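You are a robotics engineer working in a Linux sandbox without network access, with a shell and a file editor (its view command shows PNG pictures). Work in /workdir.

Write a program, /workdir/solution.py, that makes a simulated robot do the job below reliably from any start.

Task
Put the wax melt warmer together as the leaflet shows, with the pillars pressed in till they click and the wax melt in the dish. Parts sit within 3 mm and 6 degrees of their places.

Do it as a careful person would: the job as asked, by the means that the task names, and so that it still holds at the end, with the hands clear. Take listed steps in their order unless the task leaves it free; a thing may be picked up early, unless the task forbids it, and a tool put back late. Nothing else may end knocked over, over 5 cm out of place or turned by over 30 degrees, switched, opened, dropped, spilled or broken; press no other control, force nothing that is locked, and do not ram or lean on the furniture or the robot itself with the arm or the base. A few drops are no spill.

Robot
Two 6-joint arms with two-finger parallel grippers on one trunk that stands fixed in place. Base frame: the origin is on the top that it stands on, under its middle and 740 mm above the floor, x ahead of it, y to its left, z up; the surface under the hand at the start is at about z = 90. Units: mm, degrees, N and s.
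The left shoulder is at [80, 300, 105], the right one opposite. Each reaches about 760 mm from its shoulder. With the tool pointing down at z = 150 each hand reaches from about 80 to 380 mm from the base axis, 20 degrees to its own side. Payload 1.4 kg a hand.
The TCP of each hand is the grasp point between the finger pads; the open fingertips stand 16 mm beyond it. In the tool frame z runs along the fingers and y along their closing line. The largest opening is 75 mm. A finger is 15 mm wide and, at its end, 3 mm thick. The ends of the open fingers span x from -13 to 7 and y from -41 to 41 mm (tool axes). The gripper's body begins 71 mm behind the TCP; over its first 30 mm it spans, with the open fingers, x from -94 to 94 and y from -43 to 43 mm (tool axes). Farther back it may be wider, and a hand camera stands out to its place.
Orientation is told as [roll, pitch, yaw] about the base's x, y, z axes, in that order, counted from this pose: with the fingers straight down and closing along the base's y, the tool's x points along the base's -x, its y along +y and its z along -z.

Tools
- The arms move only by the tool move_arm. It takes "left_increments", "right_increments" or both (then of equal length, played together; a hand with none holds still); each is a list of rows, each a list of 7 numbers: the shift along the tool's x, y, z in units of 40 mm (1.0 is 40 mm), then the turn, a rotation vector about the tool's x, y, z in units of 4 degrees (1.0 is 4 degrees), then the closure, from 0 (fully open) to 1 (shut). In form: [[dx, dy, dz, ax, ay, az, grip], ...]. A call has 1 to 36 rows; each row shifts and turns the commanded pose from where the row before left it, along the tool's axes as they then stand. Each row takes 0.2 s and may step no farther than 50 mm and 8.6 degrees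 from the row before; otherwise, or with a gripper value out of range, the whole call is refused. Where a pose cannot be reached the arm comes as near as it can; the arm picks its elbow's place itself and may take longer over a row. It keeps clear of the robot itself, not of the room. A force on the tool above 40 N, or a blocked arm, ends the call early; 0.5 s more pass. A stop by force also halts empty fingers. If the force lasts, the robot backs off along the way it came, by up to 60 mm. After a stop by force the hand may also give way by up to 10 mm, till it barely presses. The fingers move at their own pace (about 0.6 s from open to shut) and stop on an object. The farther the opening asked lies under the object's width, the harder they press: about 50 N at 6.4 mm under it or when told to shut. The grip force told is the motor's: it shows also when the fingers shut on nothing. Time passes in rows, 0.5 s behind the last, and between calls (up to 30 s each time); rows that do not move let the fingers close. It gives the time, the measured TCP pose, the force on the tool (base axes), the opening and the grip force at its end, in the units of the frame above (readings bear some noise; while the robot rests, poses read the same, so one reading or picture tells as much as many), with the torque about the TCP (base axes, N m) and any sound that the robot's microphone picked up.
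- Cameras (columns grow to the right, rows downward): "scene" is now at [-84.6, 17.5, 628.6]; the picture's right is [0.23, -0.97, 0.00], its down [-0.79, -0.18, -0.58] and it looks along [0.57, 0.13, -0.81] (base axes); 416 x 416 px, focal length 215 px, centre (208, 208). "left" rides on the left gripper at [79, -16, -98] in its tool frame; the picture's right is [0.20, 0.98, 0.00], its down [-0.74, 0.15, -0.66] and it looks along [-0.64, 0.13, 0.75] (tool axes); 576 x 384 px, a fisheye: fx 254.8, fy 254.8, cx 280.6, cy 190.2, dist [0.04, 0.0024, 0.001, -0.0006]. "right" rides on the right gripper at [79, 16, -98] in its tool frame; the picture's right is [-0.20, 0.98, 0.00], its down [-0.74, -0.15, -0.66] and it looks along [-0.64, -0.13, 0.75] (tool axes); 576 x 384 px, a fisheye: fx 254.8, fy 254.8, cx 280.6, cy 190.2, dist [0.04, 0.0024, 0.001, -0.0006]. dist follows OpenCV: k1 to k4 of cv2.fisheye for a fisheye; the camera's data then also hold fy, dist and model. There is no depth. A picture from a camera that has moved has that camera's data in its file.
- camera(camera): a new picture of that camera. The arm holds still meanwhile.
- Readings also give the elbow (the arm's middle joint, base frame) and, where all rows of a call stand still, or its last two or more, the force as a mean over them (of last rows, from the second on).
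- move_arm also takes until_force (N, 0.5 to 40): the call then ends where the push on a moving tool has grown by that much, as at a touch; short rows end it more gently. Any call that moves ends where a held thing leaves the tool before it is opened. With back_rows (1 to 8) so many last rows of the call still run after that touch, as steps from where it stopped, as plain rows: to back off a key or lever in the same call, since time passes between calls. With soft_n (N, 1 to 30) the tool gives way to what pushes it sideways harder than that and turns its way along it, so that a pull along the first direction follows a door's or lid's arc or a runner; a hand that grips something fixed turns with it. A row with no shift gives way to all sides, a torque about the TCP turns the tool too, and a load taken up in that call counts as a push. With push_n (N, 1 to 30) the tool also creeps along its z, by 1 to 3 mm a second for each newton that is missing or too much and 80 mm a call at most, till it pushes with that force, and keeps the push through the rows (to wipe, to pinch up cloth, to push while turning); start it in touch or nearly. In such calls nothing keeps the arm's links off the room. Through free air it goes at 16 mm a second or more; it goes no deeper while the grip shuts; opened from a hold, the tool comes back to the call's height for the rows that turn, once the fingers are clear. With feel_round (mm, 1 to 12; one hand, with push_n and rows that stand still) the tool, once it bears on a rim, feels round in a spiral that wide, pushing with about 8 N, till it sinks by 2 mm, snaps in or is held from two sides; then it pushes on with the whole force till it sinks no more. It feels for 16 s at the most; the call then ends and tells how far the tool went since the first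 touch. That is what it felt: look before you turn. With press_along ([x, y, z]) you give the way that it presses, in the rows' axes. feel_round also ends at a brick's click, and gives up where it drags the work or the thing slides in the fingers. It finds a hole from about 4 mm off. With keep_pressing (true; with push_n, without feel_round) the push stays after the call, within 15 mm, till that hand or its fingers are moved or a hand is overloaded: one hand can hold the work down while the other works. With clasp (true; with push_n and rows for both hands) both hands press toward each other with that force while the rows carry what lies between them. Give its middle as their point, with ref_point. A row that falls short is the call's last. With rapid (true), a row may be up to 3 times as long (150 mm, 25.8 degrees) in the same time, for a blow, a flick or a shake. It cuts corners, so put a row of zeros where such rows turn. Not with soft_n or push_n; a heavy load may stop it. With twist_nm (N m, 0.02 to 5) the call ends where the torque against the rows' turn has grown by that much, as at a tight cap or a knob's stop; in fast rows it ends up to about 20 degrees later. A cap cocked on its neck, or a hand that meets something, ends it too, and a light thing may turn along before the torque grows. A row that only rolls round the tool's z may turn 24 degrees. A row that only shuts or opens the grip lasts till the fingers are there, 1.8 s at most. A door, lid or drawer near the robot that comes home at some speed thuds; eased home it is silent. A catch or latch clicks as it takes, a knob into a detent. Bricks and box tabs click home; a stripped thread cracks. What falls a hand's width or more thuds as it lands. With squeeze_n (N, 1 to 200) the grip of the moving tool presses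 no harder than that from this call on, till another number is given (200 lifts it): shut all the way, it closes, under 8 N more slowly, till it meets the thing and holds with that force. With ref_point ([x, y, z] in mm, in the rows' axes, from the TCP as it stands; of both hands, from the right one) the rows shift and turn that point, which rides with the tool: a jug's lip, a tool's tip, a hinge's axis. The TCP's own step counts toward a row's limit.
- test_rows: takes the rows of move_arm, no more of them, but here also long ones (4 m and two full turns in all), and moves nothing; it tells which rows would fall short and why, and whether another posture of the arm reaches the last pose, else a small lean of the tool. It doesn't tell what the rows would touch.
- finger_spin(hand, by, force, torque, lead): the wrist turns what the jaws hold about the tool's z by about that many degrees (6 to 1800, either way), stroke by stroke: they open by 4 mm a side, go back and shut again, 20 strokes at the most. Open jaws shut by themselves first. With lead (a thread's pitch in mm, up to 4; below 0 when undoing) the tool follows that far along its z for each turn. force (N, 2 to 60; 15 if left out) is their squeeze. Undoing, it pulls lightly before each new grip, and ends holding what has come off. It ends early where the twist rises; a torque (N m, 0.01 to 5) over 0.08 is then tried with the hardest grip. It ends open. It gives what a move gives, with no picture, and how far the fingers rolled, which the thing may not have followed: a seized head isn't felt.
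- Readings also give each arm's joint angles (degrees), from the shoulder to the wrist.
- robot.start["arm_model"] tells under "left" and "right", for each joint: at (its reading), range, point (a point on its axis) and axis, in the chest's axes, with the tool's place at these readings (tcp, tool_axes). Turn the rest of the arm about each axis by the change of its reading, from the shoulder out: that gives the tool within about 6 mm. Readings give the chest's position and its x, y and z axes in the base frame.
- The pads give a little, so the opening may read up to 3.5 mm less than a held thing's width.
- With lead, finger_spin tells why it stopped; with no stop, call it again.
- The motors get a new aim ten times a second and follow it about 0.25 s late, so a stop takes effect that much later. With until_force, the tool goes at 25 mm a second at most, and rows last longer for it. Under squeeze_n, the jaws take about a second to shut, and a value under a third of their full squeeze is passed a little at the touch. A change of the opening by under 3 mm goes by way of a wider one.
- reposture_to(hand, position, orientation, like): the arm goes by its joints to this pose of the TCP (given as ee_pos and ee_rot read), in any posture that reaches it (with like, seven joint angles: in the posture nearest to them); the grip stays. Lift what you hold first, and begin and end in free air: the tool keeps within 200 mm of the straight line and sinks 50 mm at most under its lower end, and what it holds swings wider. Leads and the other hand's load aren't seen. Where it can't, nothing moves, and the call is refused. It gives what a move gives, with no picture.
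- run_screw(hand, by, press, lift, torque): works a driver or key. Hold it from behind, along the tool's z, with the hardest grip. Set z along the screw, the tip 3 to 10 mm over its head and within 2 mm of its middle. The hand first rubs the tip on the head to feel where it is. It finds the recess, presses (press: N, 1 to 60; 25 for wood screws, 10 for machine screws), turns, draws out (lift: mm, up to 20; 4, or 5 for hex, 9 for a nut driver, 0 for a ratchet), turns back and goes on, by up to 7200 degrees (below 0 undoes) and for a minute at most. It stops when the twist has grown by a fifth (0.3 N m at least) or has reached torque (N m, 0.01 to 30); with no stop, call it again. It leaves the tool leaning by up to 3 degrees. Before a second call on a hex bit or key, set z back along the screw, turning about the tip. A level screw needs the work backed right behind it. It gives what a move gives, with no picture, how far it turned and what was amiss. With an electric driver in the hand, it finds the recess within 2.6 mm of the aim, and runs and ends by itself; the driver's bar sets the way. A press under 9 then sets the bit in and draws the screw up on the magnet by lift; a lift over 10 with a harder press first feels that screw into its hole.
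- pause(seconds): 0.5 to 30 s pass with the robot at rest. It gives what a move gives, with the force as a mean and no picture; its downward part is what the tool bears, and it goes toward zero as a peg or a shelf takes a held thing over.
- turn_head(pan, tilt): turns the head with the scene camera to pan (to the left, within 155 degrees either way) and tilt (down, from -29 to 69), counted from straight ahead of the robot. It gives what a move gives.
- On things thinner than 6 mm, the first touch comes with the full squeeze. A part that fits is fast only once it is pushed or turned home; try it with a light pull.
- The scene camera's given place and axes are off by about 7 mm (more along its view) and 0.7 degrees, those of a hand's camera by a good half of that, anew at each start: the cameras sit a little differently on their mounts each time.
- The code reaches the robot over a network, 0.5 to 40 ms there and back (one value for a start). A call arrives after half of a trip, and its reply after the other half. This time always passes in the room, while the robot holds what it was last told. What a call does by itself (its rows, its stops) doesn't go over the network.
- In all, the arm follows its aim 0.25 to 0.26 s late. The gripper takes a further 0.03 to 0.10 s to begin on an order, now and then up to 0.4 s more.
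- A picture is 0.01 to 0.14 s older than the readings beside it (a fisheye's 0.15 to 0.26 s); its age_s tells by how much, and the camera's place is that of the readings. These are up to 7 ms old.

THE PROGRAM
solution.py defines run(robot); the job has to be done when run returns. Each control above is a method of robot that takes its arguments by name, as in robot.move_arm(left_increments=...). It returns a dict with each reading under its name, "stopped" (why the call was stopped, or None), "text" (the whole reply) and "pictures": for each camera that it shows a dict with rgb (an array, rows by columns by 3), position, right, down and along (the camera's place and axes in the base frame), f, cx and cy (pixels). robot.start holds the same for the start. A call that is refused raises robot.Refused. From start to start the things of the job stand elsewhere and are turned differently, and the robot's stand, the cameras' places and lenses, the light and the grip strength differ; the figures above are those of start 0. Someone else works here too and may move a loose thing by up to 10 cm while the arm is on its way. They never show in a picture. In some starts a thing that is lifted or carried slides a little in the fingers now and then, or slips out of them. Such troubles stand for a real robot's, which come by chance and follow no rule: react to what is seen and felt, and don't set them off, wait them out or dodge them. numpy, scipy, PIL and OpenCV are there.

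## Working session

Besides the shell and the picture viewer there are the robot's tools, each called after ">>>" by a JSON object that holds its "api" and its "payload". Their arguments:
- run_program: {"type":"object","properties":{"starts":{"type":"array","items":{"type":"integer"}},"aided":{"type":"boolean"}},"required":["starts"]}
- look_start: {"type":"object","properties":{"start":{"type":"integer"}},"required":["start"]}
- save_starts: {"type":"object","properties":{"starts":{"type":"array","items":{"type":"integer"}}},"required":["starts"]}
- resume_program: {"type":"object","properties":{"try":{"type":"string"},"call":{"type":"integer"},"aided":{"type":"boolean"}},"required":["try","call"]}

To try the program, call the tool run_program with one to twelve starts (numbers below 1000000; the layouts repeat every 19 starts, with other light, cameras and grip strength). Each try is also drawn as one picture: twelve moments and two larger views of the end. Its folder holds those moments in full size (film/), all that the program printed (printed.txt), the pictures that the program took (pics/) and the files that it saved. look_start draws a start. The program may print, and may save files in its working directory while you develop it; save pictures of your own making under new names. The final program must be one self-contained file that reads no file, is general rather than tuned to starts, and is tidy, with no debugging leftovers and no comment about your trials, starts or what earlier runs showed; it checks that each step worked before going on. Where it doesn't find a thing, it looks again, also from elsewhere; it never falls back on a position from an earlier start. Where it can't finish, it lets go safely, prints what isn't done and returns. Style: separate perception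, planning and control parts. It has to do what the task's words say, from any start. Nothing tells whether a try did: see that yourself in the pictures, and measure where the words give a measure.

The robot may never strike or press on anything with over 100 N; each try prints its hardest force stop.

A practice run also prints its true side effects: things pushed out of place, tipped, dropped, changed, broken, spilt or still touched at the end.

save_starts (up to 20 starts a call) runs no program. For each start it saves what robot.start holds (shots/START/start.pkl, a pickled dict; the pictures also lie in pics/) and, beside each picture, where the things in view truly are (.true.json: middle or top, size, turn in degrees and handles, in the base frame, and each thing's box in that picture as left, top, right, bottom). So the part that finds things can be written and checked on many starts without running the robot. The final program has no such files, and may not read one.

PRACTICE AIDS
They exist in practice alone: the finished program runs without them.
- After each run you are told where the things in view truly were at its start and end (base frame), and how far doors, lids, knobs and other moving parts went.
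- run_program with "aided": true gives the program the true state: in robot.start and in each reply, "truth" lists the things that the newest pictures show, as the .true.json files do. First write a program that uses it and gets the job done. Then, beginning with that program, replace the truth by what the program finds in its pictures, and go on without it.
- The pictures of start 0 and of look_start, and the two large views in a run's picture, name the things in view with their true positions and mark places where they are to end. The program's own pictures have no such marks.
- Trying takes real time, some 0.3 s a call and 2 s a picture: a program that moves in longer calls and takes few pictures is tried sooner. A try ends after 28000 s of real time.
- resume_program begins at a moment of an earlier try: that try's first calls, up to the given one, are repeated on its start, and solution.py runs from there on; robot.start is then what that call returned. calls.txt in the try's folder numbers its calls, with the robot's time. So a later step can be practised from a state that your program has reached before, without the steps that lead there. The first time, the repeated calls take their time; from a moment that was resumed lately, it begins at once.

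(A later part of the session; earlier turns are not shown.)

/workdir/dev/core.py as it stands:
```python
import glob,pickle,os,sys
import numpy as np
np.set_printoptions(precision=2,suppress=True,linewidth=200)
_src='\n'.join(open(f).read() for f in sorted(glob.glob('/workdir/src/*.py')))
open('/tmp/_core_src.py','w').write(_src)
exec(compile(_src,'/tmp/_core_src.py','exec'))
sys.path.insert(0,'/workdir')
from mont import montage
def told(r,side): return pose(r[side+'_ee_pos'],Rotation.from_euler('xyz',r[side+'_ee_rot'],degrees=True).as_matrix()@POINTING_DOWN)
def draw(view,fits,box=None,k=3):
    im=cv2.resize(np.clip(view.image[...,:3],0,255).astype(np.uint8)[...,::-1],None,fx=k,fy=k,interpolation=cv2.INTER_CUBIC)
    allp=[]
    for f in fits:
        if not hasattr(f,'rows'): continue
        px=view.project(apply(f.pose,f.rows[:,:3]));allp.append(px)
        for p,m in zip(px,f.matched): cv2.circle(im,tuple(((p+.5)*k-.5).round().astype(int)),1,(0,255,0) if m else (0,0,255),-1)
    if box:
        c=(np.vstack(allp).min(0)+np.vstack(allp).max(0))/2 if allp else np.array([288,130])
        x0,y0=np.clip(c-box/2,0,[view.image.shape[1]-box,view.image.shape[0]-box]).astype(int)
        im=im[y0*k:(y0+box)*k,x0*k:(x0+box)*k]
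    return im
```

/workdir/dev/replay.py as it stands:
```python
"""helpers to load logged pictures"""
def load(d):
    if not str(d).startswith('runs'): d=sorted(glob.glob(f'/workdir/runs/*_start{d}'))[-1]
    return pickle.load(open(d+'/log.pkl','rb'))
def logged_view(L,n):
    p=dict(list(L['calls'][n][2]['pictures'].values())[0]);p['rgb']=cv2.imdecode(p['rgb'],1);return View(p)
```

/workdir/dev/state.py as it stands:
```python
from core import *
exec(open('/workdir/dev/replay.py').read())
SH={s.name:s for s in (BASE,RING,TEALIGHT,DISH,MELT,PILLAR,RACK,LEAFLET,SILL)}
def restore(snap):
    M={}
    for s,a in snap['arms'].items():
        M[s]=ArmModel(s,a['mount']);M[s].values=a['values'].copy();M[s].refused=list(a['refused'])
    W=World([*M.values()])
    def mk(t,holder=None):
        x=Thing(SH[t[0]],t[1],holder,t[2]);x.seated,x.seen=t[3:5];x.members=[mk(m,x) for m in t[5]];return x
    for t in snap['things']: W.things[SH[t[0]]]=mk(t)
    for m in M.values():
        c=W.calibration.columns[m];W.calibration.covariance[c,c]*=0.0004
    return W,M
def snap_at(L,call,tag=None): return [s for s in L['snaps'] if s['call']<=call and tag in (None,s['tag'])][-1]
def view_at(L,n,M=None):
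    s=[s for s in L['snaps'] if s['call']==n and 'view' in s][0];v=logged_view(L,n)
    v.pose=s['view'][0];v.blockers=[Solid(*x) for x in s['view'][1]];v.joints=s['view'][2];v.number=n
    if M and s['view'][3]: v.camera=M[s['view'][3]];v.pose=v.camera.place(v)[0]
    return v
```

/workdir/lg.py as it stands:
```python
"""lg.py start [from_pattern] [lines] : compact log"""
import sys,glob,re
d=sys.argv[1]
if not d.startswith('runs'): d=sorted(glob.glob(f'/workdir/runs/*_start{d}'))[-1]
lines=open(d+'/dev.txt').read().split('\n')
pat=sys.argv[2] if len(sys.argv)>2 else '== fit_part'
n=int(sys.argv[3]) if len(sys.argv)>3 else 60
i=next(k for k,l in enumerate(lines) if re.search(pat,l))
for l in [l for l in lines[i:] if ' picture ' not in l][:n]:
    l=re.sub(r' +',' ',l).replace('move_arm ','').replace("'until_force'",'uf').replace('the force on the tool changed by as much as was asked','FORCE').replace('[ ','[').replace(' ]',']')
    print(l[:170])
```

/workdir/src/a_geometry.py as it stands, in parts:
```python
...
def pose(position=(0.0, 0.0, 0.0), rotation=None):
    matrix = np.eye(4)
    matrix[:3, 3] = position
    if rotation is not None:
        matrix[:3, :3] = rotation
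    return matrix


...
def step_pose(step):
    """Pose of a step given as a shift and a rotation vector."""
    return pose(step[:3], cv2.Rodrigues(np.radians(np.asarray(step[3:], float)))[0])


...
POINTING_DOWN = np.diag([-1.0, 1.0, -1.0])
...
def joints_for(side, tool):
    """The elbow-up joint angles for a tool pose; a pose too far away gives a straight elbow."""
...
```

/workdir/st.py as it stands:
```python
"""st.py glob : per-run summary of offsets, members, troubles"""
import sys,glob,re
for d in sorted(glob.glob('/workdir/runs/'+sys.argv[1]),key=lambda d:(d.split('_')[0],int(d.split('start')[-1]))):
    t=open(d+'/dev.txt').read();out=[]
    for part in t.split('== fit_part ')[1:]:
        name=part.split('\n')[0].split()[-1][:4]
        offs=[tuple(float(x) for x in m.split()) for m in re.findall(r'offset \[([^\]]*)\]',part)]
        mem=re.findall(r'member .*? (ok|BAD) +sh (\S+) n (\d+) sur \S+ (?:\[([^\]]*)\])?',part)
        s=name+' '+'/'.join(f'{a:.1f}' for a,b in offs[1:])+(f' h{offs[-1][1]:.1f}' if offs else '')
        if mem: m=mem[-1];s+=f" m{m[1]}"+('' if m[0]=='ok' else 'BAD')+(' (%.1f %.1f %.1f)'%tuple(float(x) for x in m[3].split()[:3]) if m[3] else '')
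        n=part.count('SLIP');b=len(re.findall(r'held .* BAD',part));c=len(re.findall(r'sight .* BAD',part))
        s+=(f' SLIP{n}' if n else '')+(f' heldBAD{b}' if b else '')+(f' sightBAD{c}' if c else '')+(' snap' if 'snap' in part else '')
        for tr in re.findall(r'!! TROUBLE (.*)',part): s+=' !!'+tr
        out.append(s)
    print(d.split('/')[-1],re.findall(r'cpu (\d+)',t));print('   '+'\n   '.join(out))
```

```bash
cd /workdir; python3 lg.py 242 'put left wax' 70 | cut -c1-140 | grep -v held; echo; python3 lg.py 243 'fit_part melt dish' 22 | cut -c1-250; grep -m2 'out of reach' runs/024_start243/dev.txt | cut -c1-600
```

```text
== put left wax melt
#376 left n=23 t=546.4 [512.1, 487.3, 179.9] F [-4.8, -2.1, -3.6] w 28.0 12.8 
 sight #378 slate base ok sh 0.83 n 141 sur 3.5 [491.77 481.84 1.16] yaw 168.0 tilt 0.1
 offset [17.98 36.5]
#379 left n=1 t=548.7 [503.1, 483.1, 177.5] F [4.1, 1.7, 0.0] w 28.0 13.1 
 sight #381 slate base ok sh 0.83 n 169 sur 3.1 [489.86 480.68 0.72] yaw 167.9 tilt 0.3
 offset [1.27 31.51]
#382 left n=4 t=551.5 [484.8, 473.8, 162.6] F [0.5, -0.5, 0.5] w 28.0 12.3 
 sight #384 slate base ok sh 0.87 n 186 sur 1.6 [491.12 482.6 0.23] yaw 168.0 tilt 0.1
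 offset [22.51 19.39]
#385 left n=5 t=554.6 [506.7, 485.1, 178.0] F [-4.6, -2.3, -2.6] w 28.0 13.1 
 sight #387 slate base ok sh 0.84 n 172 sur 2.7 [492.21 482.94 0.61] yaw 168.0 tilt 0.0
 offset [3.96 33.81]
#388 left n=4 t=557.5 [500.4, 482.7, 162.1] F [4.9, 2.2, 1.7] w 28.0 12.6 
 sight #390 slate base ok sh 0.83 n 172 sur 2.5 [491.49 482.52 0.59] yaw 167.9 tilt 0.1
 offset [3.99 17.46]
#391 left n=4 t=560.4 [501.6, 484.7, 167.5] F [7.1, 2.6, 2.2] w 28.0 12.8 
 sight #393 slate base ok sh 0.83 n 167 sur 1.9 [491.08 482.2 0.33] yaw 168.0 tilt 0.2
 offset [1.93 22.01]
#394 left n=4 t=563.3 [503.2, 482.4, 164.0] F [4.8, 1.9, 3.2] w 28.0 12.4 
 sight #396 slate base ok sh 0.80 n 165 sur 1.8 [491.43 482.18 0.43] yaw 168.0 tilt 0.1
 offset [1.09 18.62]
#397 left n=4 t=566.1 [503.4, 483.3, 165.3] F [4.3, 1.1, 3.1] w 28.0 12.3 
 sight #399 slate base ok sh 0.84 n 173 sur 2.2 [491.04 482.37 0.67] yaw 167.9 tilt 0.1
 offset [0.25 20.18]
#400 left n=4 t=569.1 [504.6, 484.9, 148.9] F [-5.8, -1.9, -2.7] w 28.0 12.4 
 sight #402 slate base ok sh 0.81 n 161 sur 1.7 [490.52 481.7 -0.3] yaw 168.0 tilt 0.3
 offset [3.29 5.75]
#403 left n=4 t=571.9 [501.9, 482.6, 146.9] F [5.8, 1.7, 2.7] w 28.0 12.3 
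 sight #405 slate base ok sh 0.85 n 184 sur 2.2 [490.84 482.03 0.56] yaw 168.0 tilt 0.2
 offset [1.19 2.26]
#406 left n=4 t=574.7 [501.5, 482.9, 148.9] F [3.6, 2.1, 1.5] w 28.0 13.0 
 sight #408 slate base ok sh 0.81 n 172 sur 1.9 [490.93 481.76 0.4] yaw 168.0 tilt 0.2
 offset [1.16 4.31]
#409 left n=4 t=577.5 [502.1, 483.9, 146.0] F [4.2, 1.3, 2.0] w 28.0 12.9 
 sight #411 slate base ok sh 0.80 n 172 sur 1.8 [490.95 482.07 0.42] yaw 168.0 tilt 0.2
 offset [0.52 1.59]
#412 left n=2 t=580.0 {uf: 11.0} [503.0, 483.3, 143.9] F [5.1, 2.4, 4.6] w 28.0 12.7 
 sight #415 slate base ok sh 0.85 n 180 sur 1.8 [491.31 480.4 -0.17] yaw 167.7 tilt 0.2
 offset [1.47 -0.13]
#416 left n=1 t=583.5 [503.8, 484.1, 144.5] F [4.3, 2.9, 2.7] w 34.0 0.0 
#417 left n=5 t=585.0 [501.7, 482.4, 185.0] F [4.9, 2.6, 2.0] w 34.0 0.2 
 sight #419 slate base ok sh 0.78 n 207 sur 2.0 [492.18 480.59 0.18] yaw 167.8 tilt 0.1
 member wax melt ok sh 0.89 n 33 sur 1.4 [-0.41 -1.27 -0.02 0.11 0.05 0.]
== withdraw
#420 left n=1 t=587.3 [500.3, 481.3, 184.1] F [4.0, 1.5, 1.2] w 74.8 0.1 
#421 left n=18 t=591.5 [205.0, 440.0, 190.9] F [0.4, 0.8, -0.6] w 74.8 0.2 
model left [1.52 0.54 -4.62 0.02 -0.77 -0.01 0.54 0.32 0.18 4.1 2.46 -0.41 0. 0.31 -0.79 -0.43 -1.39 0. -1.75 1.6 -6.89 -0.26 -0.02 -0.04]
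model right [2. -1.32 0.28 0.01 -0.58 0. 0.05 0.28 0.46 1.7 -1.59 -2.68 0. 0.08 0.14 -0.33 -0.13 0. -3.25 -0.06 -1.87 0.02 0.11 0.19]
cpu 113.29676572000001


== fit_part melt dish
 move ('right', array([132., 195., 0.]), array([255., -2., 98.]))
#175 left n=36 t=246.7 [135.7, 482.4, 194.5] F [0.4, 0.5, 0.0] w 40.1 0.0 
#176 left n=5 t=248.2 [75.7, 496.4, 189.4] F [-0.8, -0.5, 0.6] w 40.1 0.1 
== take right melt dish melt dish
#177 right n=1 t=249.1 [244.4, -378.5, 185.7] F [-0.1, 0.6, -0.1] w 75.0 0.1 
#178 right n=36 t=257.2 [101.4, -59.8, 213.4] F [0.1, -0.4, -0.3] w 75.0 0.1 
#179 right n=13 t=260.3 [137.0, 194.3, 89.9] F [-1.7, -4.9, -1.4] w 75.0 0.2 
 sight #181 melt dish ok sh 0.89 n 90 sur 2.5 [131.22 195.1 -0.08] yaw -141.2 tilt 0.4
#182 right n=1 t=262.5 [138.1, 196.1, 85.0] F [1.7, 3.3, 1.4] w 75.0 0.0 
 sight #184 melt dish ok sh 0.95 n 95 sur 1.5 [131.69 194.6 0.05] yaw -141.3 tilt 0.2
 how [127. 25. 0. 0.]
#185 right n=5 t=265.4 [129.8, 207.0, 55.5] F [-1.9, -6.7, -2.0] w 75.0 0.1 
 sight #187 melt dish ok sh 0.78 n 79 sur 1.1 [130.96 194.42 0.14] yaw -141.2 tilt 0.1
#188 right n=2 t=267.6 [129.1, 208.3, 51.6] F [-0.8, -2.3, -0.7] w 75.0 0.1 {'right hand out of reach, approached as far as the arm can': "row 2 (row 2: the arm would mee
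!! TROUBLE the right arm does not get there
== survey
#189 left n=1 t=268.5 [75.7, 496.6, 189.0] F [-0.4, 1.0, 0.4] w 74.9 0.1 
#190 right n=5 t=270.0 [129.2, 208.6, 76.5] F [1.0, 4.2, -0.1] w 75.0 0.1 
#191 right n=15 t=274.0 [130.9, 206.7, 174.7] F [-1.8, -7.1, -3.3] w 75.0 0.1 
#192 right n=36 t=282.4 [230.2, -247.9, 196.7] F [-0.9, -1.8, 0.4] w 75.0 0.0 
#193 right n=6 t=284.1 [260.0, -293.9, 189.0] F [-1.4, -1.1, -0.4] w 75.0 0.0 
#188 move_arm right n=2 t=267.6  [129.1, 208.3, 51.6] F [-0.8, -2.3, -0.7] w 75.0 0.1  {'right hand out of reach, approached as far as the arm can': "row 2 (row 2: the arm would meet the robot's body; short by 6.0 mm and 0.0 degrees)"}
```

```bash
cd /workdir; cat src/d_calibration.py | sed -n 1,110p
```

```text
# ======================================================================================
# Perception: learning from the pictures how far the robot's readings are off
# ======================================================================================

class Unknowns:
    """Some numbers to be estimated, each expected to be zero within its spread."""

    def __init__(self, spread):
        self.spread = np.asarray(spread, float)
        self.values = np.zeros(len(self.spread))


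class Spot(Unknowns):
    """The place where a thing has been for some pictures: at rest on the table, or else in any pose."""

    def __init__(self, shape, guess, spread=40.0, resting=True):
        self.guess, spin = shape.at_rest(guess) if resting else guess, 10.0 if shape.period else 1.0
        if not resting:
            super().__init__((spread, spread, spread, 10.0, 10.0, spin))
        elif is_lying(self.guess):
            super().__init__((0.05, spread, spread, 10.0, 0.03, spin))
        else:
            super().__init__((spread, spread, 0.05, 0.03, 0.03, spin))

    @property
    def pose(self):
        return self.guess @ step_pose(self.values)


class SceneCamera(Unknowns):
    """The head's camera sits a little differently than told."""

    NOISE = np.diag(np.array([1.5, 1.5, 4.0, 0.15, 0.15, 0.15]) ** 2)

    def __init__(self):
        super().__init__((6.0, 6.0, 10.0, 1.0, 1.0, 0.8))

    def place(self, view):
        """The camera's pose, its slopes over the unknowns, and its scatter from picture to picture."""
        return view.told_pose @ step_pose(self.values), np.eye(6), self.NOISE


class ArmModel(Unknowns):
    """An arm as it truly is: its footing, joint offsets, sag under its weight, and camera mount."""

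    FOOTING, OFFSETS, SAG, MOUNT = slice(0, 6), slice(6, 12), slice(12, 18), slice(18, 24)
    PLAY = np.array([0.13, 0.06, 0.06, 0.08, 0.08, 0.15])
    NOISE = np.diag(np.array([0.3, 0.3, 0.5, 0.1, 0.1, 0.1]) ** 2)

    def __init__(self, side, told_mount):
        super().__init__(np.r_[3.0, 3.0, 2.0, 0.4, 1.5, 0.3, np.full(6, 2.0),
                               0.01, 0.4, 1.0, 1.2, 1.0, 0.01, 2.5, 2.7, 5.0, 0.25, 0.25, 0.3])
        self.side, self.told_mount, self.refused = side, told_mount, []

    def balks_at(self, tool):
        """Tells whether the robot has refused to go to a pose much like this one."""
        return any(np.linalg.norm(step_between(tool, other) / np.repeat((30.0, 20.0), 3)) < 1.0 for other in self.refused)

    @property
    def mount(self):
        return self.told_mount @ step_pose(self.values[self.MOUNT])

    @property
    def footing(self):
        return pose(shoulder(self.side)) @ step_pose(self.values[self.FOOTING]) @ pose(-shoulder(self.side))

    @staticmethod
    def _levers(joints):
        """Roughly how much of the arm's weight bears on each joint."""
        upper, fore, hand, swing = np.sin(np.radians(
            [joints[1], joints[1] + joints[2] - 14.0, joints[1:4].sum() - 180.0, joints[4] - 90.0]))
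        return np.array([0.0, upper + fore, fore, hand, swing, 0.0])

    def _bend(self, joints):
        return self.values[self.OFFSETS] + self.values[self.SAG] * self._levers(joints)

    def tool(self, joints):
        """Where the tool truly is at these told joint angles."""
        return self.footing @ forward(self.side, joints + self._bend(joints))

    def joints(self, tool):
        """The told joint angles at which the tool is truly at this pose."""
        true = joints_for(self.side, inverse(self.footing) @ tool)
        return true - self._bend(true - self._bend(true))

    def place(self, view):
        """The camera's pose, its slopes over the unknowns, and its scatter from picture to picture."""
        tool, points, axes = arm_chain(self.side, view.joints + self._bend(view.joints))
        camera = tool @ self.mount
        carry = adjoint(inverse(camera))
        turns = carry @ np.c_[np.radians(np.cross(points, axes)), axes].T
        slopes = np.c_[carry @ adjoint(pose(shoulder(self.side))), turns, turns * self._levers(view.joints), np.eye(6)]
        return self.footing @ camera, slopes, (turns * self.PLAY ** 2) @ turns.T + self.NOISE


class Calibration:
    """A robust least-squares estimate of the cameras' errors and the things' spots from all sightings."""

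    FINGER_NOISE = np.diag(np.array([0.4, 0.4, 0.8, 0.2, 0.2, 0.2]) ** 2)

    def __init__(self, cameras):
        self.sightings, self.columns, self.covariance = [], {}, np.zeros((0, 0))
        for camera in cameras:
            self._enrol(camera)

    def _enrol(self, unknowns):
        first = len(self.covariance)
        self.columns[unknowns] = slice(first, first + len(unknowns.spread))
```

```bash
cd /workdir; export OMP_NUM_THREADS=1; rm -f v/sv.png; python3 sv.py 19 453,456,459,463,467 290 170 150 130 3
```

```text
(780, 1350, 3)
```

View /workdir/v/sv.png

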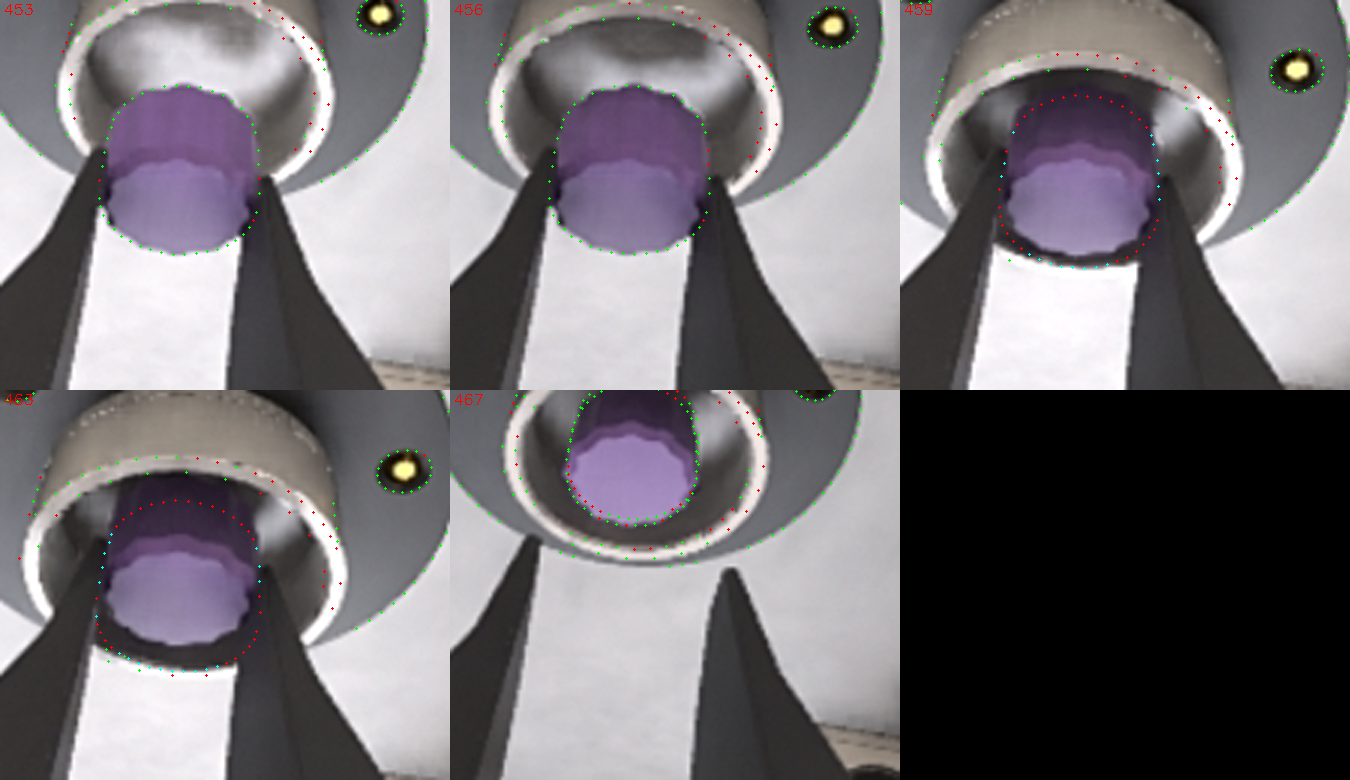

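```bash
cd /workdir; cat src/b_vision.py; sed -n 110,170p src/d_calibration.py
```

```text
# ======================================================================================
# Perception: pictures, the outlines of the parts, and fitting the one to the other
# ======================================================================================

TABLE_LEVEL = 190.0
# Weights of red, green, blue and warmth (red beyond blue) that give a value which is higher outside
# an edge than inside it. The last number is 1 where it may be either way round.
DARK = np.array([1 / 3, 1 / 3, 1 / 3, 0.0, 0.0])
EITHER = np.array([1 / 3, 1 / 3, 1 / 3, 0.0, 1.0])
WARM = np.array([0.0, 0.0, 0.0, -1.0, 0.0])
BRASS = np.array([0.0, -0.75, 1.0, 0.0, 0.0])
CREAM = np.array([-1.0, -0.4, 0.4, 0.0, 0.0])
PURPLE = np.array([-0.35, 1.0, -0.5, 0.0, 0.0])
WOOD = np.array([-0.8, 0.0, 1.0, 0.0, 0.0])
WEIGHTS, TWO_WAY = slice(9, 13), 13


class View:
    """One picture with its lens, balanced so that the table is a neutral grey.

    pose is where its camera is believed to be, and blockers are the robot's solids in its frame.
    """

    def __init__(self, picture):
        self.focal = picture["f"]
        self.centre = np.array([picture["cx"], picture["cy"]], float)
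        self.distortion = picture["dist"] if picture.get("model") == "fisheye" else None
        left, _, right = np.linalg.svd(np.c_[picture["right"], picture["down"], picture["along"]])
        self.told_pose = pose(picture["position"], left @ right)
        self.pose, self.camera, self.joints, self.fingers, self.blockers = self.told_pose, None, None, [], []
        self.image = np.asarray(picture["rgb"], np.float32)
        self.lit = cv2.erode((cv2.blur(self.image.max(2), (5, 5)) > 9).astype(np.uint8), np.ones((5, 5)),
                             borderValue=0)
        clipped = np.clip((self.image - 244.0) / 8.0, 0.0, 1.0)
        self.image = self.image * (TABLE_LEVEL / self._table_colour()).astype(np.float32)
        self.image += clipped * (self.image.max(2, keepdims=True) - self.image)
        self.image = np.dstack([self.image, np.maximum(self.image[..., 0] - self.image[..., 2], 0.0)])
        self._blur, self._slopes = None, None

    def _table_colour(self):
        grid = np.stack(np.meshgrid(np.arange(100, 600, 10), np.arange(-200, 450, 10), 0), -1)
        pixels = self.project(apply(inverse(self.told_pose), grid.reshape(-1, 3)))
        pixels = pixels[self.shows(pixels)]
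        colours = self.colours(pixels) if len(pixels) > 50 else self.image[self.lit > 0]
        colours = colours[np.ptp(colours, axis=1) <= 0.25 * colours.max(1)]
        level = colours.mean(1)
        low, high = np.percentile(level, (45, 80))
        return colours[(level >= low) & (level <= high)].mean(0)

    def project(self, points):
        """Pixels of points given in the camera's frame."""
        across = np.hypot(points[..., 0], points[..., 1]) + 1e-9
        if self.distortion is None:
            radius = across / np.maximum(points[..., 2], 1e-3)
        else:
            angle = np.arctan2(across, points[..., 2])
            square, k = np.minimum(angle * angle, 2.5), self.distortion
            radius = angle * (1 + square * (k[0] + square * (k[1] + square * (k[2] + square * k[3]))))
        return self.centre + self.focal * points[..., :2] * (radius / across)[..., None]

    def pixels(self, points):
        """Pixels of points given in the base frame."""
        return self.project(apply(inverse(self.pose), points))

    def without(self, points):
        """A copy that does not show what lies at these points of the base frame."""
        view = copy.copy(self)
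        view.lit = self.lit.copy()
        for pixel in np.clip(self.pixels(points), -9, 9999).round().astype(int):
            cv2.circle(view.lit, tuple(map(int, pixel)), 3, 0, -1)
        return view

    def blockers_placed(self):
        return [solid.placed(self.pose) for solid in self.blockers]

    def shows(self, pixels):
        return self._sample(self.lit, pixels, cv2.INTER_NEAREST) > 0

    def channels(self, pixels):
        return self._sample(self.image, pixels, cv2.INTER_LINEAR)

    def colours(self, pixels):
        return self.channels(pixels)[..., :3]

    def bare(self, pixels):
        """Tells which pixels look like the table, in light or shade."""
        colours = self.colours(pixels)
        level = colours.mean(-1)
        return (level > 0.5 * TABLE_LEVEL) & (np.ptp(colours, axis=-1) < 0.13 * level)

    def busy(self, points, radius):
        """Tells which points of the base frame have clear edges within about a radius of them."""
        steps = cv2.morphologyEx(self.image[..., :3], cv2.MORPH_GRADIENT, np.ones((3, 3))).max(2) > 18.0
        away = cv2.distanceTransform((~steps).astype(np.uint8), cv2.DIST_L2, 3)
        away = self._sample(away, self.pixels(points), cv2.INTER_LINEAR)
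        return away < 0.7 * radius * self.focal / np.linalg.norm(points - self.pose[:3, 3], axis=1)

    def slopes(self, pixels, blur):
        """The colour steps across the picture's columns and rows, at a given scale."""
        if blur != self._blur:
            soft = cv2.GaussianBlur(self.image, (0, 0), blur)
            gain = np.hypot(blur, 0.9) * 2.5 / 8
            self._blur, self._slopes = blur, [cv2.Sobel(soft, -1, dx, 1 - dx, scale=gain) for dx in (1, 0)]
        return [self._sample(image, pixels, cv2.INTER_LINEAR) for image in self._slopes]

    @staticmethod
    def _sample(image, pixels, how):
        count = pixels.size // 2
        places = np.zeros((count // 256 + 1, 256, 2), np.float32)
        places.reshape(-1, 2)[:count] = np.clip(pixels, -9, 9999).reshape(-1, 2)
        values = cv2.remap(image, places, None, how).reshape(-1, *image.shape[2:])
        return values[:count].reshape(pixels.shape[:-1] + image.shape[2:])


def edge_rows(points, tangents, outward, colour, keep=None):
    """Edge points as rows of: position, tangent, outward direction, colour weights."""
    rows = np.hstack([np.broadcast_to(part, (len(points), np.shape(part)[-1]))
                      for part in (points, tangents, outward, colour)])
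    return rows if keep is None else rows[keep]


def moved_edges(where, rows):
    rotation = where[:3, :3].T
    return np.c_[apply(where, rows[:, :3]), rows[:, 3:6] @ rotation, rows[:, 6:9] @ rotation, rows[:, 9:]]


def rim_edges(eye, radius, height, colour, facing=(-1.0, 1.0), centre=(0.0, 0.0, 0.0), count=None):
    """Points of a level circle, where the wall under it faces the eye by a cosine in facing."""
    count = count or int(np.clip(radius * 2.0, 14, 84))
    outward = direction((np.arange(count) + 0.5) * 360.0 / count)
    points = outward * radius + centre + (0, 0, height)
    cosine = (unit(eye - points) * outward).sum(1)
    return edge_rows(points, np.cross((0, 0, 1), outward), outward, colour,
                     (cosine >= facing[0]) & (cosine < facing[1]))


def line_edges(start, end, outward, colour, spacing=3.5):
    start, end = np.asarray(start, float), np.asarray(end, float)
    count = max(int(np.linalg.norm(end - start) / spacing), 1)
    return edge_rows(start + np.outer((np.arange(count) + 0.5) / count, end - start),
                     unit(end - start), outward, colour)


def wall_edges(eye, radius, bottom, top, colour, spacing=3.5):
    """The two straight sides of an upright cylinder as the eye sees them."""
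    spread = np.degrees(np.arccos(min(radius / (np.hypot(*eye[:2]) + 1e-9), 1.0)))
    sides = direction(bearing(eye) + np.array([-spread, spread]))
    rows = np.vstack([line_edges(side * radius + (0, 0, bottom), side * radius + (0, 0, top), side, colour, spacing)
                      for side in sides])
    return rows if np.hypot(*eye[:2]) > radius + 0.3 * abs(eye[2] - top) else rows[:0]


def outline_edges(eye, radius, bottom, top, colour):
    """The whole silhouette of an upright cylinder."""
    far, near = (-1.0, -0.02), (0.02, 1.0)
    return np.vstack([rim_edges(eye, radius, top, colour, far if eye[2] > top else near),
                      rim_edges(eye, radius, bottom, colour, far if eye[2] < bottom else near),
                      wall_edges(eye, radius, bottom, top, colour)])


def stack_edges(eye, sections, colour):
    """The silhouette, from any side, of cylinders on one axis. Each is given by its radius, bottom and top."""
    solids, rows = [Solid.cylinder(*section) for section in sections], []
    side = 0.3 * np.hypot(*eye[:2]) / np.linalg.norm(eye)
    for k, (radius, bottom, top) in enumerate(sections):
        own = [wall_edges(eye, radius, bottom + 1.0, top - 1.0, colour, np.clip((top - bottom) / 6.0, 1.5, 3.5))]
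        for end, sign in ((bottom, -1.0), (top, 1.0)):
            facing = (-1.0, -side) if sign * (eye[2] - end) > 0 else (side, 1.0)
            own.append(rim_edges(eye, radius, end, colour, facing, count=int(np.clip(radius * 2.5, 20, 84))))
            own[-1][:, 8] = sign
        own = np.vstack(own)
        rows.append(own[~hidden(eye, 2 * own[:, :3] - eye, solids[:k] + solids[k + 1:], 0.2)])
    return np.vstack(rows)


def box_edges(eye, low, high, colour):
    """The silhouette of a box."""
    bounds, axes, rows = np.array([low, high], float), np.eye(3), []
    for axis, first, second in itertools.product(range(3), (0, 1), (0, 1)):
        faces = (((axis + 1) % 3, first), ((axis + 2) % 3, second))
        if sum((eye[k] - bounds[end, k]) * (end - 0.5) > 0 for k, end in faces) == 1:
            corner = sum(axes[k] * bounds[end, k] for k, end in faces)
            outward = unit(sum(axes[k] * (end - 0.5) for k, end in faces))
            rows.append(line_edges(corner + axes[axis] * (low[axis] + 3), corner + axes[axis] * (high[axis] - 3),
                                   outward, colour, 5.0))
    return np.vstack(rows)


def finger_edges(eye, opening):
    """The silhouette of the fingers' ends, in the tool frame."""
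    back = ((7.02, 2.13, 17.01), (7.49, 7.01, -12.75), (8.01, 19.83, -44.87))
    pad = ((4.81, 0.0, 15.56), (-5.54, 0.0, 14.29), (-25.58, 0.0, -10.4))
    rows = []
    for sign in (-1, 1):
        for corners, outward in ((back, sign), (pad, -sign)):
            if corners is pad and sign * eye[1] > opening / 2 - 6:
                continue
            corners = np.array(corners) * (1, sign, 1) + (0, sign * opening / 2, 0)
            for start, end in zip(corners, corners[1:]):
                margin = 0.12 * (end - start)
                rows.append(line_edges(start + margin, end - margin, (0, outward, 0), DARK, 2.0))
    return np.vstack(rows)


def edge_normals(view, points, tangents, outward):
    """Pixels of edge points given in the camera's frame, and their outward normals there."""
    pixels = view.project(points)
    along = unit(view.project(points + 0.3 * tangents) - pixels)
    normals = np.stack([-along[..., 1], along[..., 0]], -1)
    side = np.sign(((view.project(points + 0.3 * outward) - pixels) * normals).sum(-1))
    return pixels, normals * side[..., None]


def edge_scores(view, rows, rotations, positions, blur):
    """How well the edges meet the picture, from -1 to 1, for many poses in the camera's frame."""
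    scores = []
    for first in range(0, len(positions), 4000):
        chunk = slice(first, first + 4000)
        turned = [np.einsum("gij,nj->gni", rotations[chunk].astype(np.float32),
                            rows[:, k:k + 3].astype(np.float32), optimize=True) for k in (0, 3, 6)]
        pixels, normals = edge_normals(view, turned[0] + positions[chunk, None].astype(np.float32), *turned[1:])
        across, down = [(slope * rows[:, WEIGHTS].astype(np.float32)).sum(-1) for slope in view.slopes(pixels, blur)]
        square = across * normals[..., 0] + down * normals[..., 1]
        size = np.hypot(across, down) + 1e-6
        agreement = (square / size) ** 3 * size / (size + 10.0)
        agreement = np.where(rows[:, TWO_WAY] > 0, 1.3 * np.abs(agreement) - 0.3, agreement)
        scores.append((agreement * view.shows(pixels)).mean(1))
    return np.concatenate(scores)


def find_edges(view, rows, reach):
    """Looks along each normal for the nearest clear edge: its pixel, the normal, and its contrast."""
    pixels, normals = edge_normals(view, rows[:, :3], rows[:, 3:6], rows[:, 6:9])
    along = np.c_[-normals[:, 1], normals[:, 0]]
    offsets = np.arange(-reach - 1.25, reach + 1.26, 0.5)
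    line = pixels[:, None] + normals[:, None] * offsets[:, None]
    profile = sum((view.channels(line + k * along[:, None]) * rows[:, None, WEIGHTS]).sum(-1) for k in (-1, 0, 1)) / 3
    rise = (profile[:, 3:] + profile[:, 2:-1] - profile[:, 1:-2] - profile[:, :-3]) / 2
    rise = np.where(rows[:, TWO_WAY, None] > 0, np.abs(rise), rise)
    middles = (offsets[3:] + offsets[:-3])[1:-1] / 2
    before, here, after = rise[:, :-2], rise[:, 1:-1], rise[:, 2:]
    peaks = np.where((here >= before) & (here >= after), here, 0.0)
    best = np.argmax(peaks * np.exp(-0.5 * (middles / reach) ** 2), 1)
    pick = np.arange(len(rows)), best
    curve = np.minimum(before[pick] - 2 * here[pick] + after[pick], -1e-6)
    offset = middles[best] + 0.5 * np.clip(0.5 * (before[pick] - after[pick]) / curve, -1, 1)
    return pixels + normals * offset[:, None], normals, peaks[pick]


class Fit:
    """Fits the pose of a shape in the camera's frame to the edges in a view.

    edges_at gives the shape's visible edge rows for a pose. The fit starts at start and is held to
    expected by covariance, which is told as a step in the shape's own axes.
    """

    NOISE, HALO = 0.45, 0.2
    VAGUE = np.diag(np.array([50.0, 50.0, 50.0, 20.0, 20.0, 20.0]) ** -2)

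    def __init__(self, view, edges_at, expected, covariance, start=None, reaches=(5, 4, 3, 2, 2), tolerance=1.0):
        self.pose = expected if start is None else start
        self.covariance, self.share, self.count, self.surprise = covariance, 0.0, 0, 0.0
        prior = np.zeros((7, 7))
        prior[:6, :6], prior[6, 6] = np.linalg.inv(covariance), self.HALO ** -2
        halo = 0.0
        for reach in reaches:
            rows = edges_at(self.pose)
            if len(rows) >= 8:
                rows = rows[view.shows(view.project(apply(self.pose, rows[:, :3])))]
            if len(rows) < 8:
                return
            found, normals, contrast = find_edges(view, moved_edges(self.pose, rows), reach)
            trust = np.clip((contrast - 2.0) / 10.0, 0.0, 1.0)
            # Blur lets the bright side of an edge spread a little; the fit allows for that.
            spread = np.sign(rows[:, WEIGHTS][:, :3].sum(1)) * (1.0 - rows[:, TWO_WAY])

            def misfit(where):
                return ((view.project(apply(where, rows[:, :3])) - found) * normals).sum(1) + halo * spread

            for _ in range(3):
                error = misfit(self.pose)
                slope = np.c_[np.array([misfit(self.pose @ step_pose(0.01 * axis)) - error
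                                        for axis in np.eye(6)]).T / 0.01, spread]
                weight = trust / (1 + (error / max(0.4 * tolerance ** 2, (reach - 1) / 3)) ** 2) / self.NOISE ** 2
                normal = slope.T @ (slope * weight[:, None]) + prior
                pull = prior @ np.r_[step_between(expected, self.pose), halo]
                step = -np.linalg.solve(normal, slope.T @ (weight * error) + pull)
                self.pose, halo = self.pose @ step_pose(step[:6]), halo + step[6]
        self.rows, self.error = rows, misfit(self.pose)
        self.matched = (np.abs(self.error) < tolerance) & (contrast > 3.0)
        self.count, self.share = int(self.matched.sum()), float(self.matched.mean())
        self.covariance = np.linalg.inv(normal)[:6, :6]
        departure = step_between(expected, self.pose)
        self.surprise = float(np.sqrt(departure @ prior[:6, :6] @ departure))
        # What the picture says without the expectation: a step from the fitted pose, and its covariance.
        self.own_covariance = np.linalg.inv(np.linalg.inv(self.covariance) - prior[:6, :6] + self.VAGUE)
        self.own_step = self.own_covariance @ prior[:6, :6] @ departure
        self.columns[unknowns] = slice(first, first + len(unknowns.spread))
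        self.covariance = block_diag(self.covariance, np.diag(unknowns.spread ** 2))

    def _predict(self, view, spot):
        """A spot's pose in the camera's frame, its slopes over all unknowns, and its scatter.

        With no spot it is the pose of the camera's own hand.
        """
        slopes = np.zeros((6, len(self.covariance)))
        if spot is None:
            seen = inverse(view.camera.mount)
            slopes[:, self.columns[view.camera]][:, ArmModel.MOUNT] = -adjoint(inverse(seen))
            return seen, slopes, self.FINGER_NOISE
        camera, camera_slopes, scatter = view.camera.place(view)
        seen = inverse(camera) @ spot.pose
        carry = adjoint(inverse(seen))
        slopes[:, self.columns[view.camera]] = -carry @ camera_slopes
        if spot in self.columns:
            slopes[:, self.columns[spot]] = np.eye(6)
        return seen, slopes, carry @ scatter @ carry.T

    def expect(self, view, spot):
        """Where a spot should be seen in the camera's frame, and the covariance of that."""
        seen, slopes, scatter = self._predict(view, spot)
        if spot is not None and spot not in self.columns:
            scatter = scatter + np.diag(spot.spread ** 2)
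        return seen, slopes @ self.covariance @ slopes.T + scatter

    def add(self, view, spot, fit):
        if spot is not None and spot not in self.columns:
            self._enrol(spot)
        stamp = SimpleNamespace(camera=view.camera, joints=view.joints, told_pose=view.told_pose)
        self.sightings.append((stamp, spot, fit.pose, fit.own_step, 3.0 * fit.own_covariance))
        for newest in (self.sightings[-1], None):
            self._improve(newest)

    def _improve(self, trusted):
        values = np.concatenate([unknowns.values for unknowns in self.columns])
        normal = np.diag(np.concatenate([unknowns.spread for unknowns in self.columns]) ** -2)
        pull = normal @ values
        for sighting in self.sightings:
            view, spot, fitted, step, covariance = sighting
            seen, slopes, scatter = self._predict(view, spot)
            error = step_between(fitted, seen) - step
            weight = np.linalg.inv(covariance + scatter)
            if sighting is not trusted:
                weight = weight / (1.0 + error @ weight @ error / 15.0)
            normal += slopes.T @ weight @ slopes
            pull += slopes.T @ weight @ error
        self.covariance = np.linalg.inv(normal)
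        values -= self.covariance @ pull
        for unknowns, columns in self.columns.items():
            unknowns.values = values[columns]
```

```bash
cd /workdir; export OMP_NUM_THREADS=1; cat > t34.py <<'EOF'
import sys;sys.path.insert(0,'dev')
from state import *
d=sys.argv[1];side=sys.argv[2];a,b=map(int,sys.argv[3:5])
L=load(d)
def told_of(r): return pose(r[side+'_ee_pos'],Rotation.from_euler('xyz',r[side+'_ee_rot'],degrees=True).as_matrix()@POINTING_DOWN)
cmd=told_of(L['calls'][0][2]);last=cmd
for n,(name,kw,r) in enumerate(L['calls']):
    if name=='move_arm' and side+'_increments' in kw:
        goal=last
        for row in kw[side+'_increments']:
            s=step_pose(np.r_[np.array(row[:3])*40,np.array(row[3:6])*4]);cmd=cmd@s;goal=goal@s
        if r['stopped']: cmd=told_of(r)
        if a<=n<=b: print(n,'goalJ',joints_for(side,goal),'cmdJ',joints_for(side,cmd),'m-c',joints_for(side,told_of(r))-joints_for(side,cmd),'m-g',told_of(r)[:3,3]-goal[:3,3])
    if side+'_ee_pos' in r: last=told_of(r)
    if name=='pause' and a<=n<=b: print('      after pause m-c',joints_for(side,last)-joints_for(side,cmd),r[side+'_joint angles'])
EOF
python3 t34.py runs/024_start242 left 372 412 | sed 's/  */ /g'
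```

```text
372 goalJ [ 11.85 -18.53 142.39 33.95 92.94 15.97] cmdJ [ 11.91 -17.87 142.24 33.49 92.97 15.8 ] m-c [-0.03 -0.62 0.11 0.48 0.05 0.1 ] m-g [0.1 0.1 0. ]
373 goalJ [ 11.86 -19.78 139.37 38.25 93.01 15.89] cmdJ [ 11.9 -19.19 139.28 37.78 92.96 15.79] m-c [ 0.1 0.03 0.08 -0.05 0.1 0.33] m-g [ 1.44 -0.83 -1.72]
 after pause m-c [ 0.12 -0.05 0.13 -0.11 0.14 0.33] [12.0, -19.2, 0.0, 139.4, 37.6, 93.0, 16.1]
376 goalJ [-23.52 45.33 28.92 83.06 87.4 0.45] cmdJ [-23.38 46.29 27.06 84.01 87.38 0.35] m-c [ 0. -0.55 0.79 -2.73 0.22 0.31] m-g [9.48 3.27 3.57]
 after pause m-c [ 0.05 0.16 -0.83 -3.41 0.26 0.34] [-23.3, 46.6, 0.0, 26.0, 80.7, 87.6, 0.7]
379 goalJ [-23.25 45.54 28.24 83.33 87.68 0.51] cmdJ [-23.3 45.39 29.05 86.76 87.43 0.15] m-c [ 0.04 -0.91 1.23 -4.63 0.3 0.16] m-g [-0.53 0.23 -0.09]
 after pause m-c [-0.01 -0.84 1.32 -4.59 0.18 0.11] [-23.3, 44.6, 0.0, 30.3, 82.2, 87.7, 0.3]
382 goalJ [-23.22 41.64 38.37 77.33 87.57 0.38] cmdJ [-23.2 41.9 38.14 81.42 87.39 0.28] m-c [ 0.06 -1.09 1.58 -0.47 0.28 0.25] m-g [-17.56 -8.01 -2.7 ]
 after pause m-c [ 0.08 -1.09 1.55 -0.44 0.39 0.27] [-23.1, 40.8, 0.0, 39.7, 81.0, 87.7, 0.5]
385 goalJ [-23.35 44.86 29.78 82.46 87.76 0.52] cmdJ [-23.43 46.45 27.21 83.42 87.35 0.28] m-c [-0.04 -1.6 2.48 -1.88 -0.03 0.2 ] m-g [3.72 1.39 1.5 ]
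 after pause m-c [-0.02 -1.58 2.2 -1.93 -0.02 0.23] [-23.5, 44.8, 0.0, 29.5, 81.5, 87.3, 0.5]
388 goalJ [-23.33 42.85 36.23 78.21 87.73 0.45] cmdJ [-23.32 43.96 34.96 79.68 87.75 0.22] m-c [-0.06 -0.26 0.22 0.31 -0.03 0.36] m-g [-3.87 -1.4 -3.25]
 after pause m-c [-0.07 -0.31 0.34 0.25 -0.03 0.34] [-23.4, 43.7, 0.0, 35.2, 80.0, 87.7, 0.6]
391 goalJ [-23.43 43.03 35.86 78.66 87.45 0.39] cmdJ [-23.36 43.32 35.55 78.39 87.48 0.05] m-c [-0.23 -1.34 1.7 -0.44 -0.04 0.05] m-g [-1.89 0.85 2.16]
 after pause m-c [-0.26 -1.25 1.72 -0.45 -0.05 0.03] [-23.6, 42.0, 0.0, 37.4, 77.9, 87.5, 0.1]
394 goalJ [-23.4 42.66 36.58 78.27 87.53 0.49] cmdJ [-23.15 43.94 34.78 78.76 87.58 0.46] m-c [-0.08 -1.6 2.63 -0.95 0.16 0.35] m-g [ 0.08 -1.17 -1.16]
 after pause m-c [-0.07 -1.57 2.71 -1.05 0.16 0.36] [-23.2, 42.3, 0.0, 37.7, 77.6, 87.7, 0.8]
397 goalJ [-23.38 42.74 36.37 78.35 87.54 0.52] cmdJ [-23.32 44.39 33.51 79.48 87.38 0.16] m-c [-0.03 -1.67 2.93 -1.15 0.16 0.17] m-g [ 0. -0.22 -0.15]
 after pause m-c [-0.04 -1.51 2.67 -0.95 0.15 0.15] [-23.4, 42.9, 0.0, 36.2, 78.5, 87.5, 0.3]
400 goalJ [-23.41 39.52 46.18 71.75 87.51 0.34] cmdJ [-23.36 40.65 44.3 72.3 87.36 0.19] m-c [-0.14 -0.81 1.25 -0.59 0.02 -0.01] m-g [1.79 1.35 0.7 ]
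 after pause m-c [-0.13 -0.71 0.89 -0.43 0.12 0.01] [-23.5, 39.9, 0.0, 45.2, 71.8, 87.4, 0.2]
403 goalJ [-23.39 39.58 46.24 71.81 87.56 0.47] cmdJ [-23.26 40.28 45.37 72.23 87.44 0.46] m-c [-0.09 -0.65 0.86 -0.21 0.14 0.23] m-g [-0.59 -0.68 -0.5 ]
 after pause m-c [-0.06 -0.71 1. -0.3 0.25 0.26] [-23.3, 39.6, 0.0, 46.3, 72.0, 87.7, 0.8]
406 goalJ [-23.48 39.23 46.72 71.46 87.43 0.39] cmdJ [-23.42 39.94 45.72 71.75 87.17 0.13] m-c [-0.02 -0.64 0.64 0.18 0.19 0.02] m-g [-0.69 -0.72 0.85]
 after pause m-c [ 0. -0.63 0.65 0.16 0.2 0.03] [-23.4, 39.3, 0.0, 46.5, 71.8, 87.4, 0.2]
409 goalJ [-23.47 39.98 45.38 72.4 87.35 0.41] cmdJ [-23.47 40.63 44.7 72.26 87.15 0.37] m-c [-0.19 -1.38 2.46 -1.1 -0.07 0.31] m-g [-0.55 0.41 -1.98]
 after pause m-c [-0.2 -1.38 2.48 -1.12 -0.08 0.3 ] [-23.7, 39.3, 0.0, 47.0, 71.3, 87.1, 0.7]
412 goalJ [-23.44 38.46 49.43 69.38 87.52 0.43] cmdJ [-23.24 39.75 47.12 70.42 87.59 0.12] m-c [-0.19 -0.82 1.1 -0.19 -0.21 0.31] m-g [ 0.5 -0.31 1.65]
```

```bash
cd /workdir; python3 st.py '02[34]*' | grep -E '^   melt' | cut -c1-110; python3 st.py '018*' | grep -E '^   melt' | cut -c1-110
```

```text
   melt  sightBAD1 !!the wax melt slipped out of the fingers
   melt 1.4/0.9/0.5/0.6 h0.0 m0.77 (0.2 -0.7 -0.2) heldBAD2
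   melt  !!the wax melt slipped out of the fingers
   melt 0.3/0.8/0.3 h-0.2 m0.95 (-0.3 -0.6 -0.1)
   melt  sightBAD1 !!the wax melt slipped out of the fingers
   melt 0.3/0.4/0.3 h-0.5 m0.76 (-0.1 -0.2 0.1) heldBAD2
   melt  sightBAD1 !!the wax melt slipped out of the fingers
   melt  sightBAD2 !!the wax melt is out of the left hand's reach
   melt  heldBAD2
   melt 
   melt 0.9/0.5/1.3/1.3/1.6/0.7/1.0 h0.0 m0.88 (-0.5 -0.8 0.2)
   melt 
   melt  sightBAD3 !!the wax melt slipped out of the fingers
   melt  sightBAD3 !!the wax melt is not to be found
   melt  sightBAD3 !!the wax melt is not to be found
   melt  sightBAD3 !!the wax melt is not to be found
   melt  sightBAD3 !!the wax melt is not to be found
   melt  sightBAD3 !!the wax melt is not to be found
   melt  sightBAD3 !!the wax melt is not to be found
   melt  !!the wax melt is not to be found
   melt  sightBAD3 !!the wax melt slipped out of the fingers
   melt 1.5/0.8/1.1/0.1/2.3/0.7/1.6/2.0/0.5/0.7/0.7 h0.5 m0.87 (-0.5 0.4 -0.0)
   melt  !!the wax melt slipped out of the fingers
   melt 1.7/0.4/0.8/0.3 h-0.7 m0.95 (0.1 -0.4 0.1)
   melt  !!the wax melt slipped out of the fingers
   melt  !!the wax melt slipped out of the fingers
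   melt 1.3/0.3/0.7/0.0 h-0.5 m0.80 (0.4 0.2 0.1) heldBAD2
   melt  sightBAD2 !!the wax melt slipped out of the fingers
   melt 1.2/0.6/1.1/0.6/2.4/1.0/1.4/0.7/0.7/0.8 h-1.3 m0.55 (-2.3 2.3 1.4) heldBAD7
   melt 0.9/0.7/0.4 h-0.6 m0.84 (0.2 -0.2 0.1) SLIP1 heldBAD2
   melt  sightBAD4 !!the wax melt slipped out of the fingers
   melt 0.5/0.6/0.5 h-0.0 m0.74 (-0.2 0.2 -0.0) heldBAD1
   melt 0.7/0.3/1.4 h0.4 m0.83 (-1.8 0.7 0.4) heldBAD2
   melt 
   melt 1.6/0.3/1.0/1.3/1.4/1.4/2.7/2.1/2.2/0.7/0.3/2.4/1.4/1.6/1.1/0.4/1.0/0.2/1.2 h0.7 m0.59 (-0.4 -0.5 0.0)
   melt 1.1/0.9/0.9/0.2/0.8 h-0.2 m0.65 (-0.1 -0.5 0.2) heldBAD3
   melt 0.7/2.8/1.6/0.6/0.7 h-0.6 m0.67 (-0.1 -0.6 -0.0) heldBAD1
   melt 0.9/0.3/0.6 h-0.5 m0.67 (0.4 0.7 0.0) heldBAD1
   melt 1.3/22.5/4.0/4.0/1.9/1.1/0.2/3.3/1.2/1.2/0.5/1.5 h-0.1 m0.89 (-0.4 -1.3 -0.0)
   melt 0.5/0.4/0.5 h-0.5 m0.90 (-0.3 -0.2 0.2) heldBAD2
   melt 0.5/0.8/0.7 h-0.5 m0.83 (-0.6 0.1 0.3) heldBAD2
   melt 1.1/0.9/2.2/0.5/0.2 h0.1 m0.84 (-0.0 -0.2 0.1) SLIP1 heldBAD2
   melt 1.4/0.2/0.2/0.5 h0.1 m0.85 (-0.3 -0.3 0.1)
   melt 1.3/0.8/1.3/1.1/0.7/0.1 h-0.5 m0.84 (0.3 -0.2 0.0) heldBAD4
   melt 0.6/0.6/0.3 h-1.1 m0.95 (0.9 0.3 -0.1) SLIP1
   melt  sightBAD3 !!the wax melt slipped out of the fingers
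   melt  sightBAD3 !!the wax melt slipped out of the fingers
   melt 0.7/0.6/0.1 h-0.0 m0.77 (-0.1 0.2 0.1) heldBAD2
   melt 1.3/1.5/1.0/1.7/1.2/0.8/0.6 h-0.8 m0.83 (-0.3 -0.3 0.2) heldBAD3
   melt 1.2/0.5/0.6/0.7 h0.0 m0.94 (0.3 0.1 -0.1) SLIP1 heldBAD2
   melt 0.9/0.7/1.6 h-1.0 m0.89 (-0.2 -0.9 -0.1)
   melt 1.8/1.5/0.2/0.9/0.2/0.7 h-0.7 m0.78 (1.1 0.2 -0.2) heldBAD2
   melt 1.1/1.0/0.6/0.5/0.6 h-0.6 m0.90 (-0.3 -0.5 -0.1)
   melt 1.4/1.3/0.7/0.5/1.2 h0.0 m0.81 (0.1 1.3 -0.1) heldBAD1
   melt 0.7/0.8/1.8/1.4 h0.3 m0.92 (-0.2 -0.9 0.3) heldBAD2 sightBAD1
```

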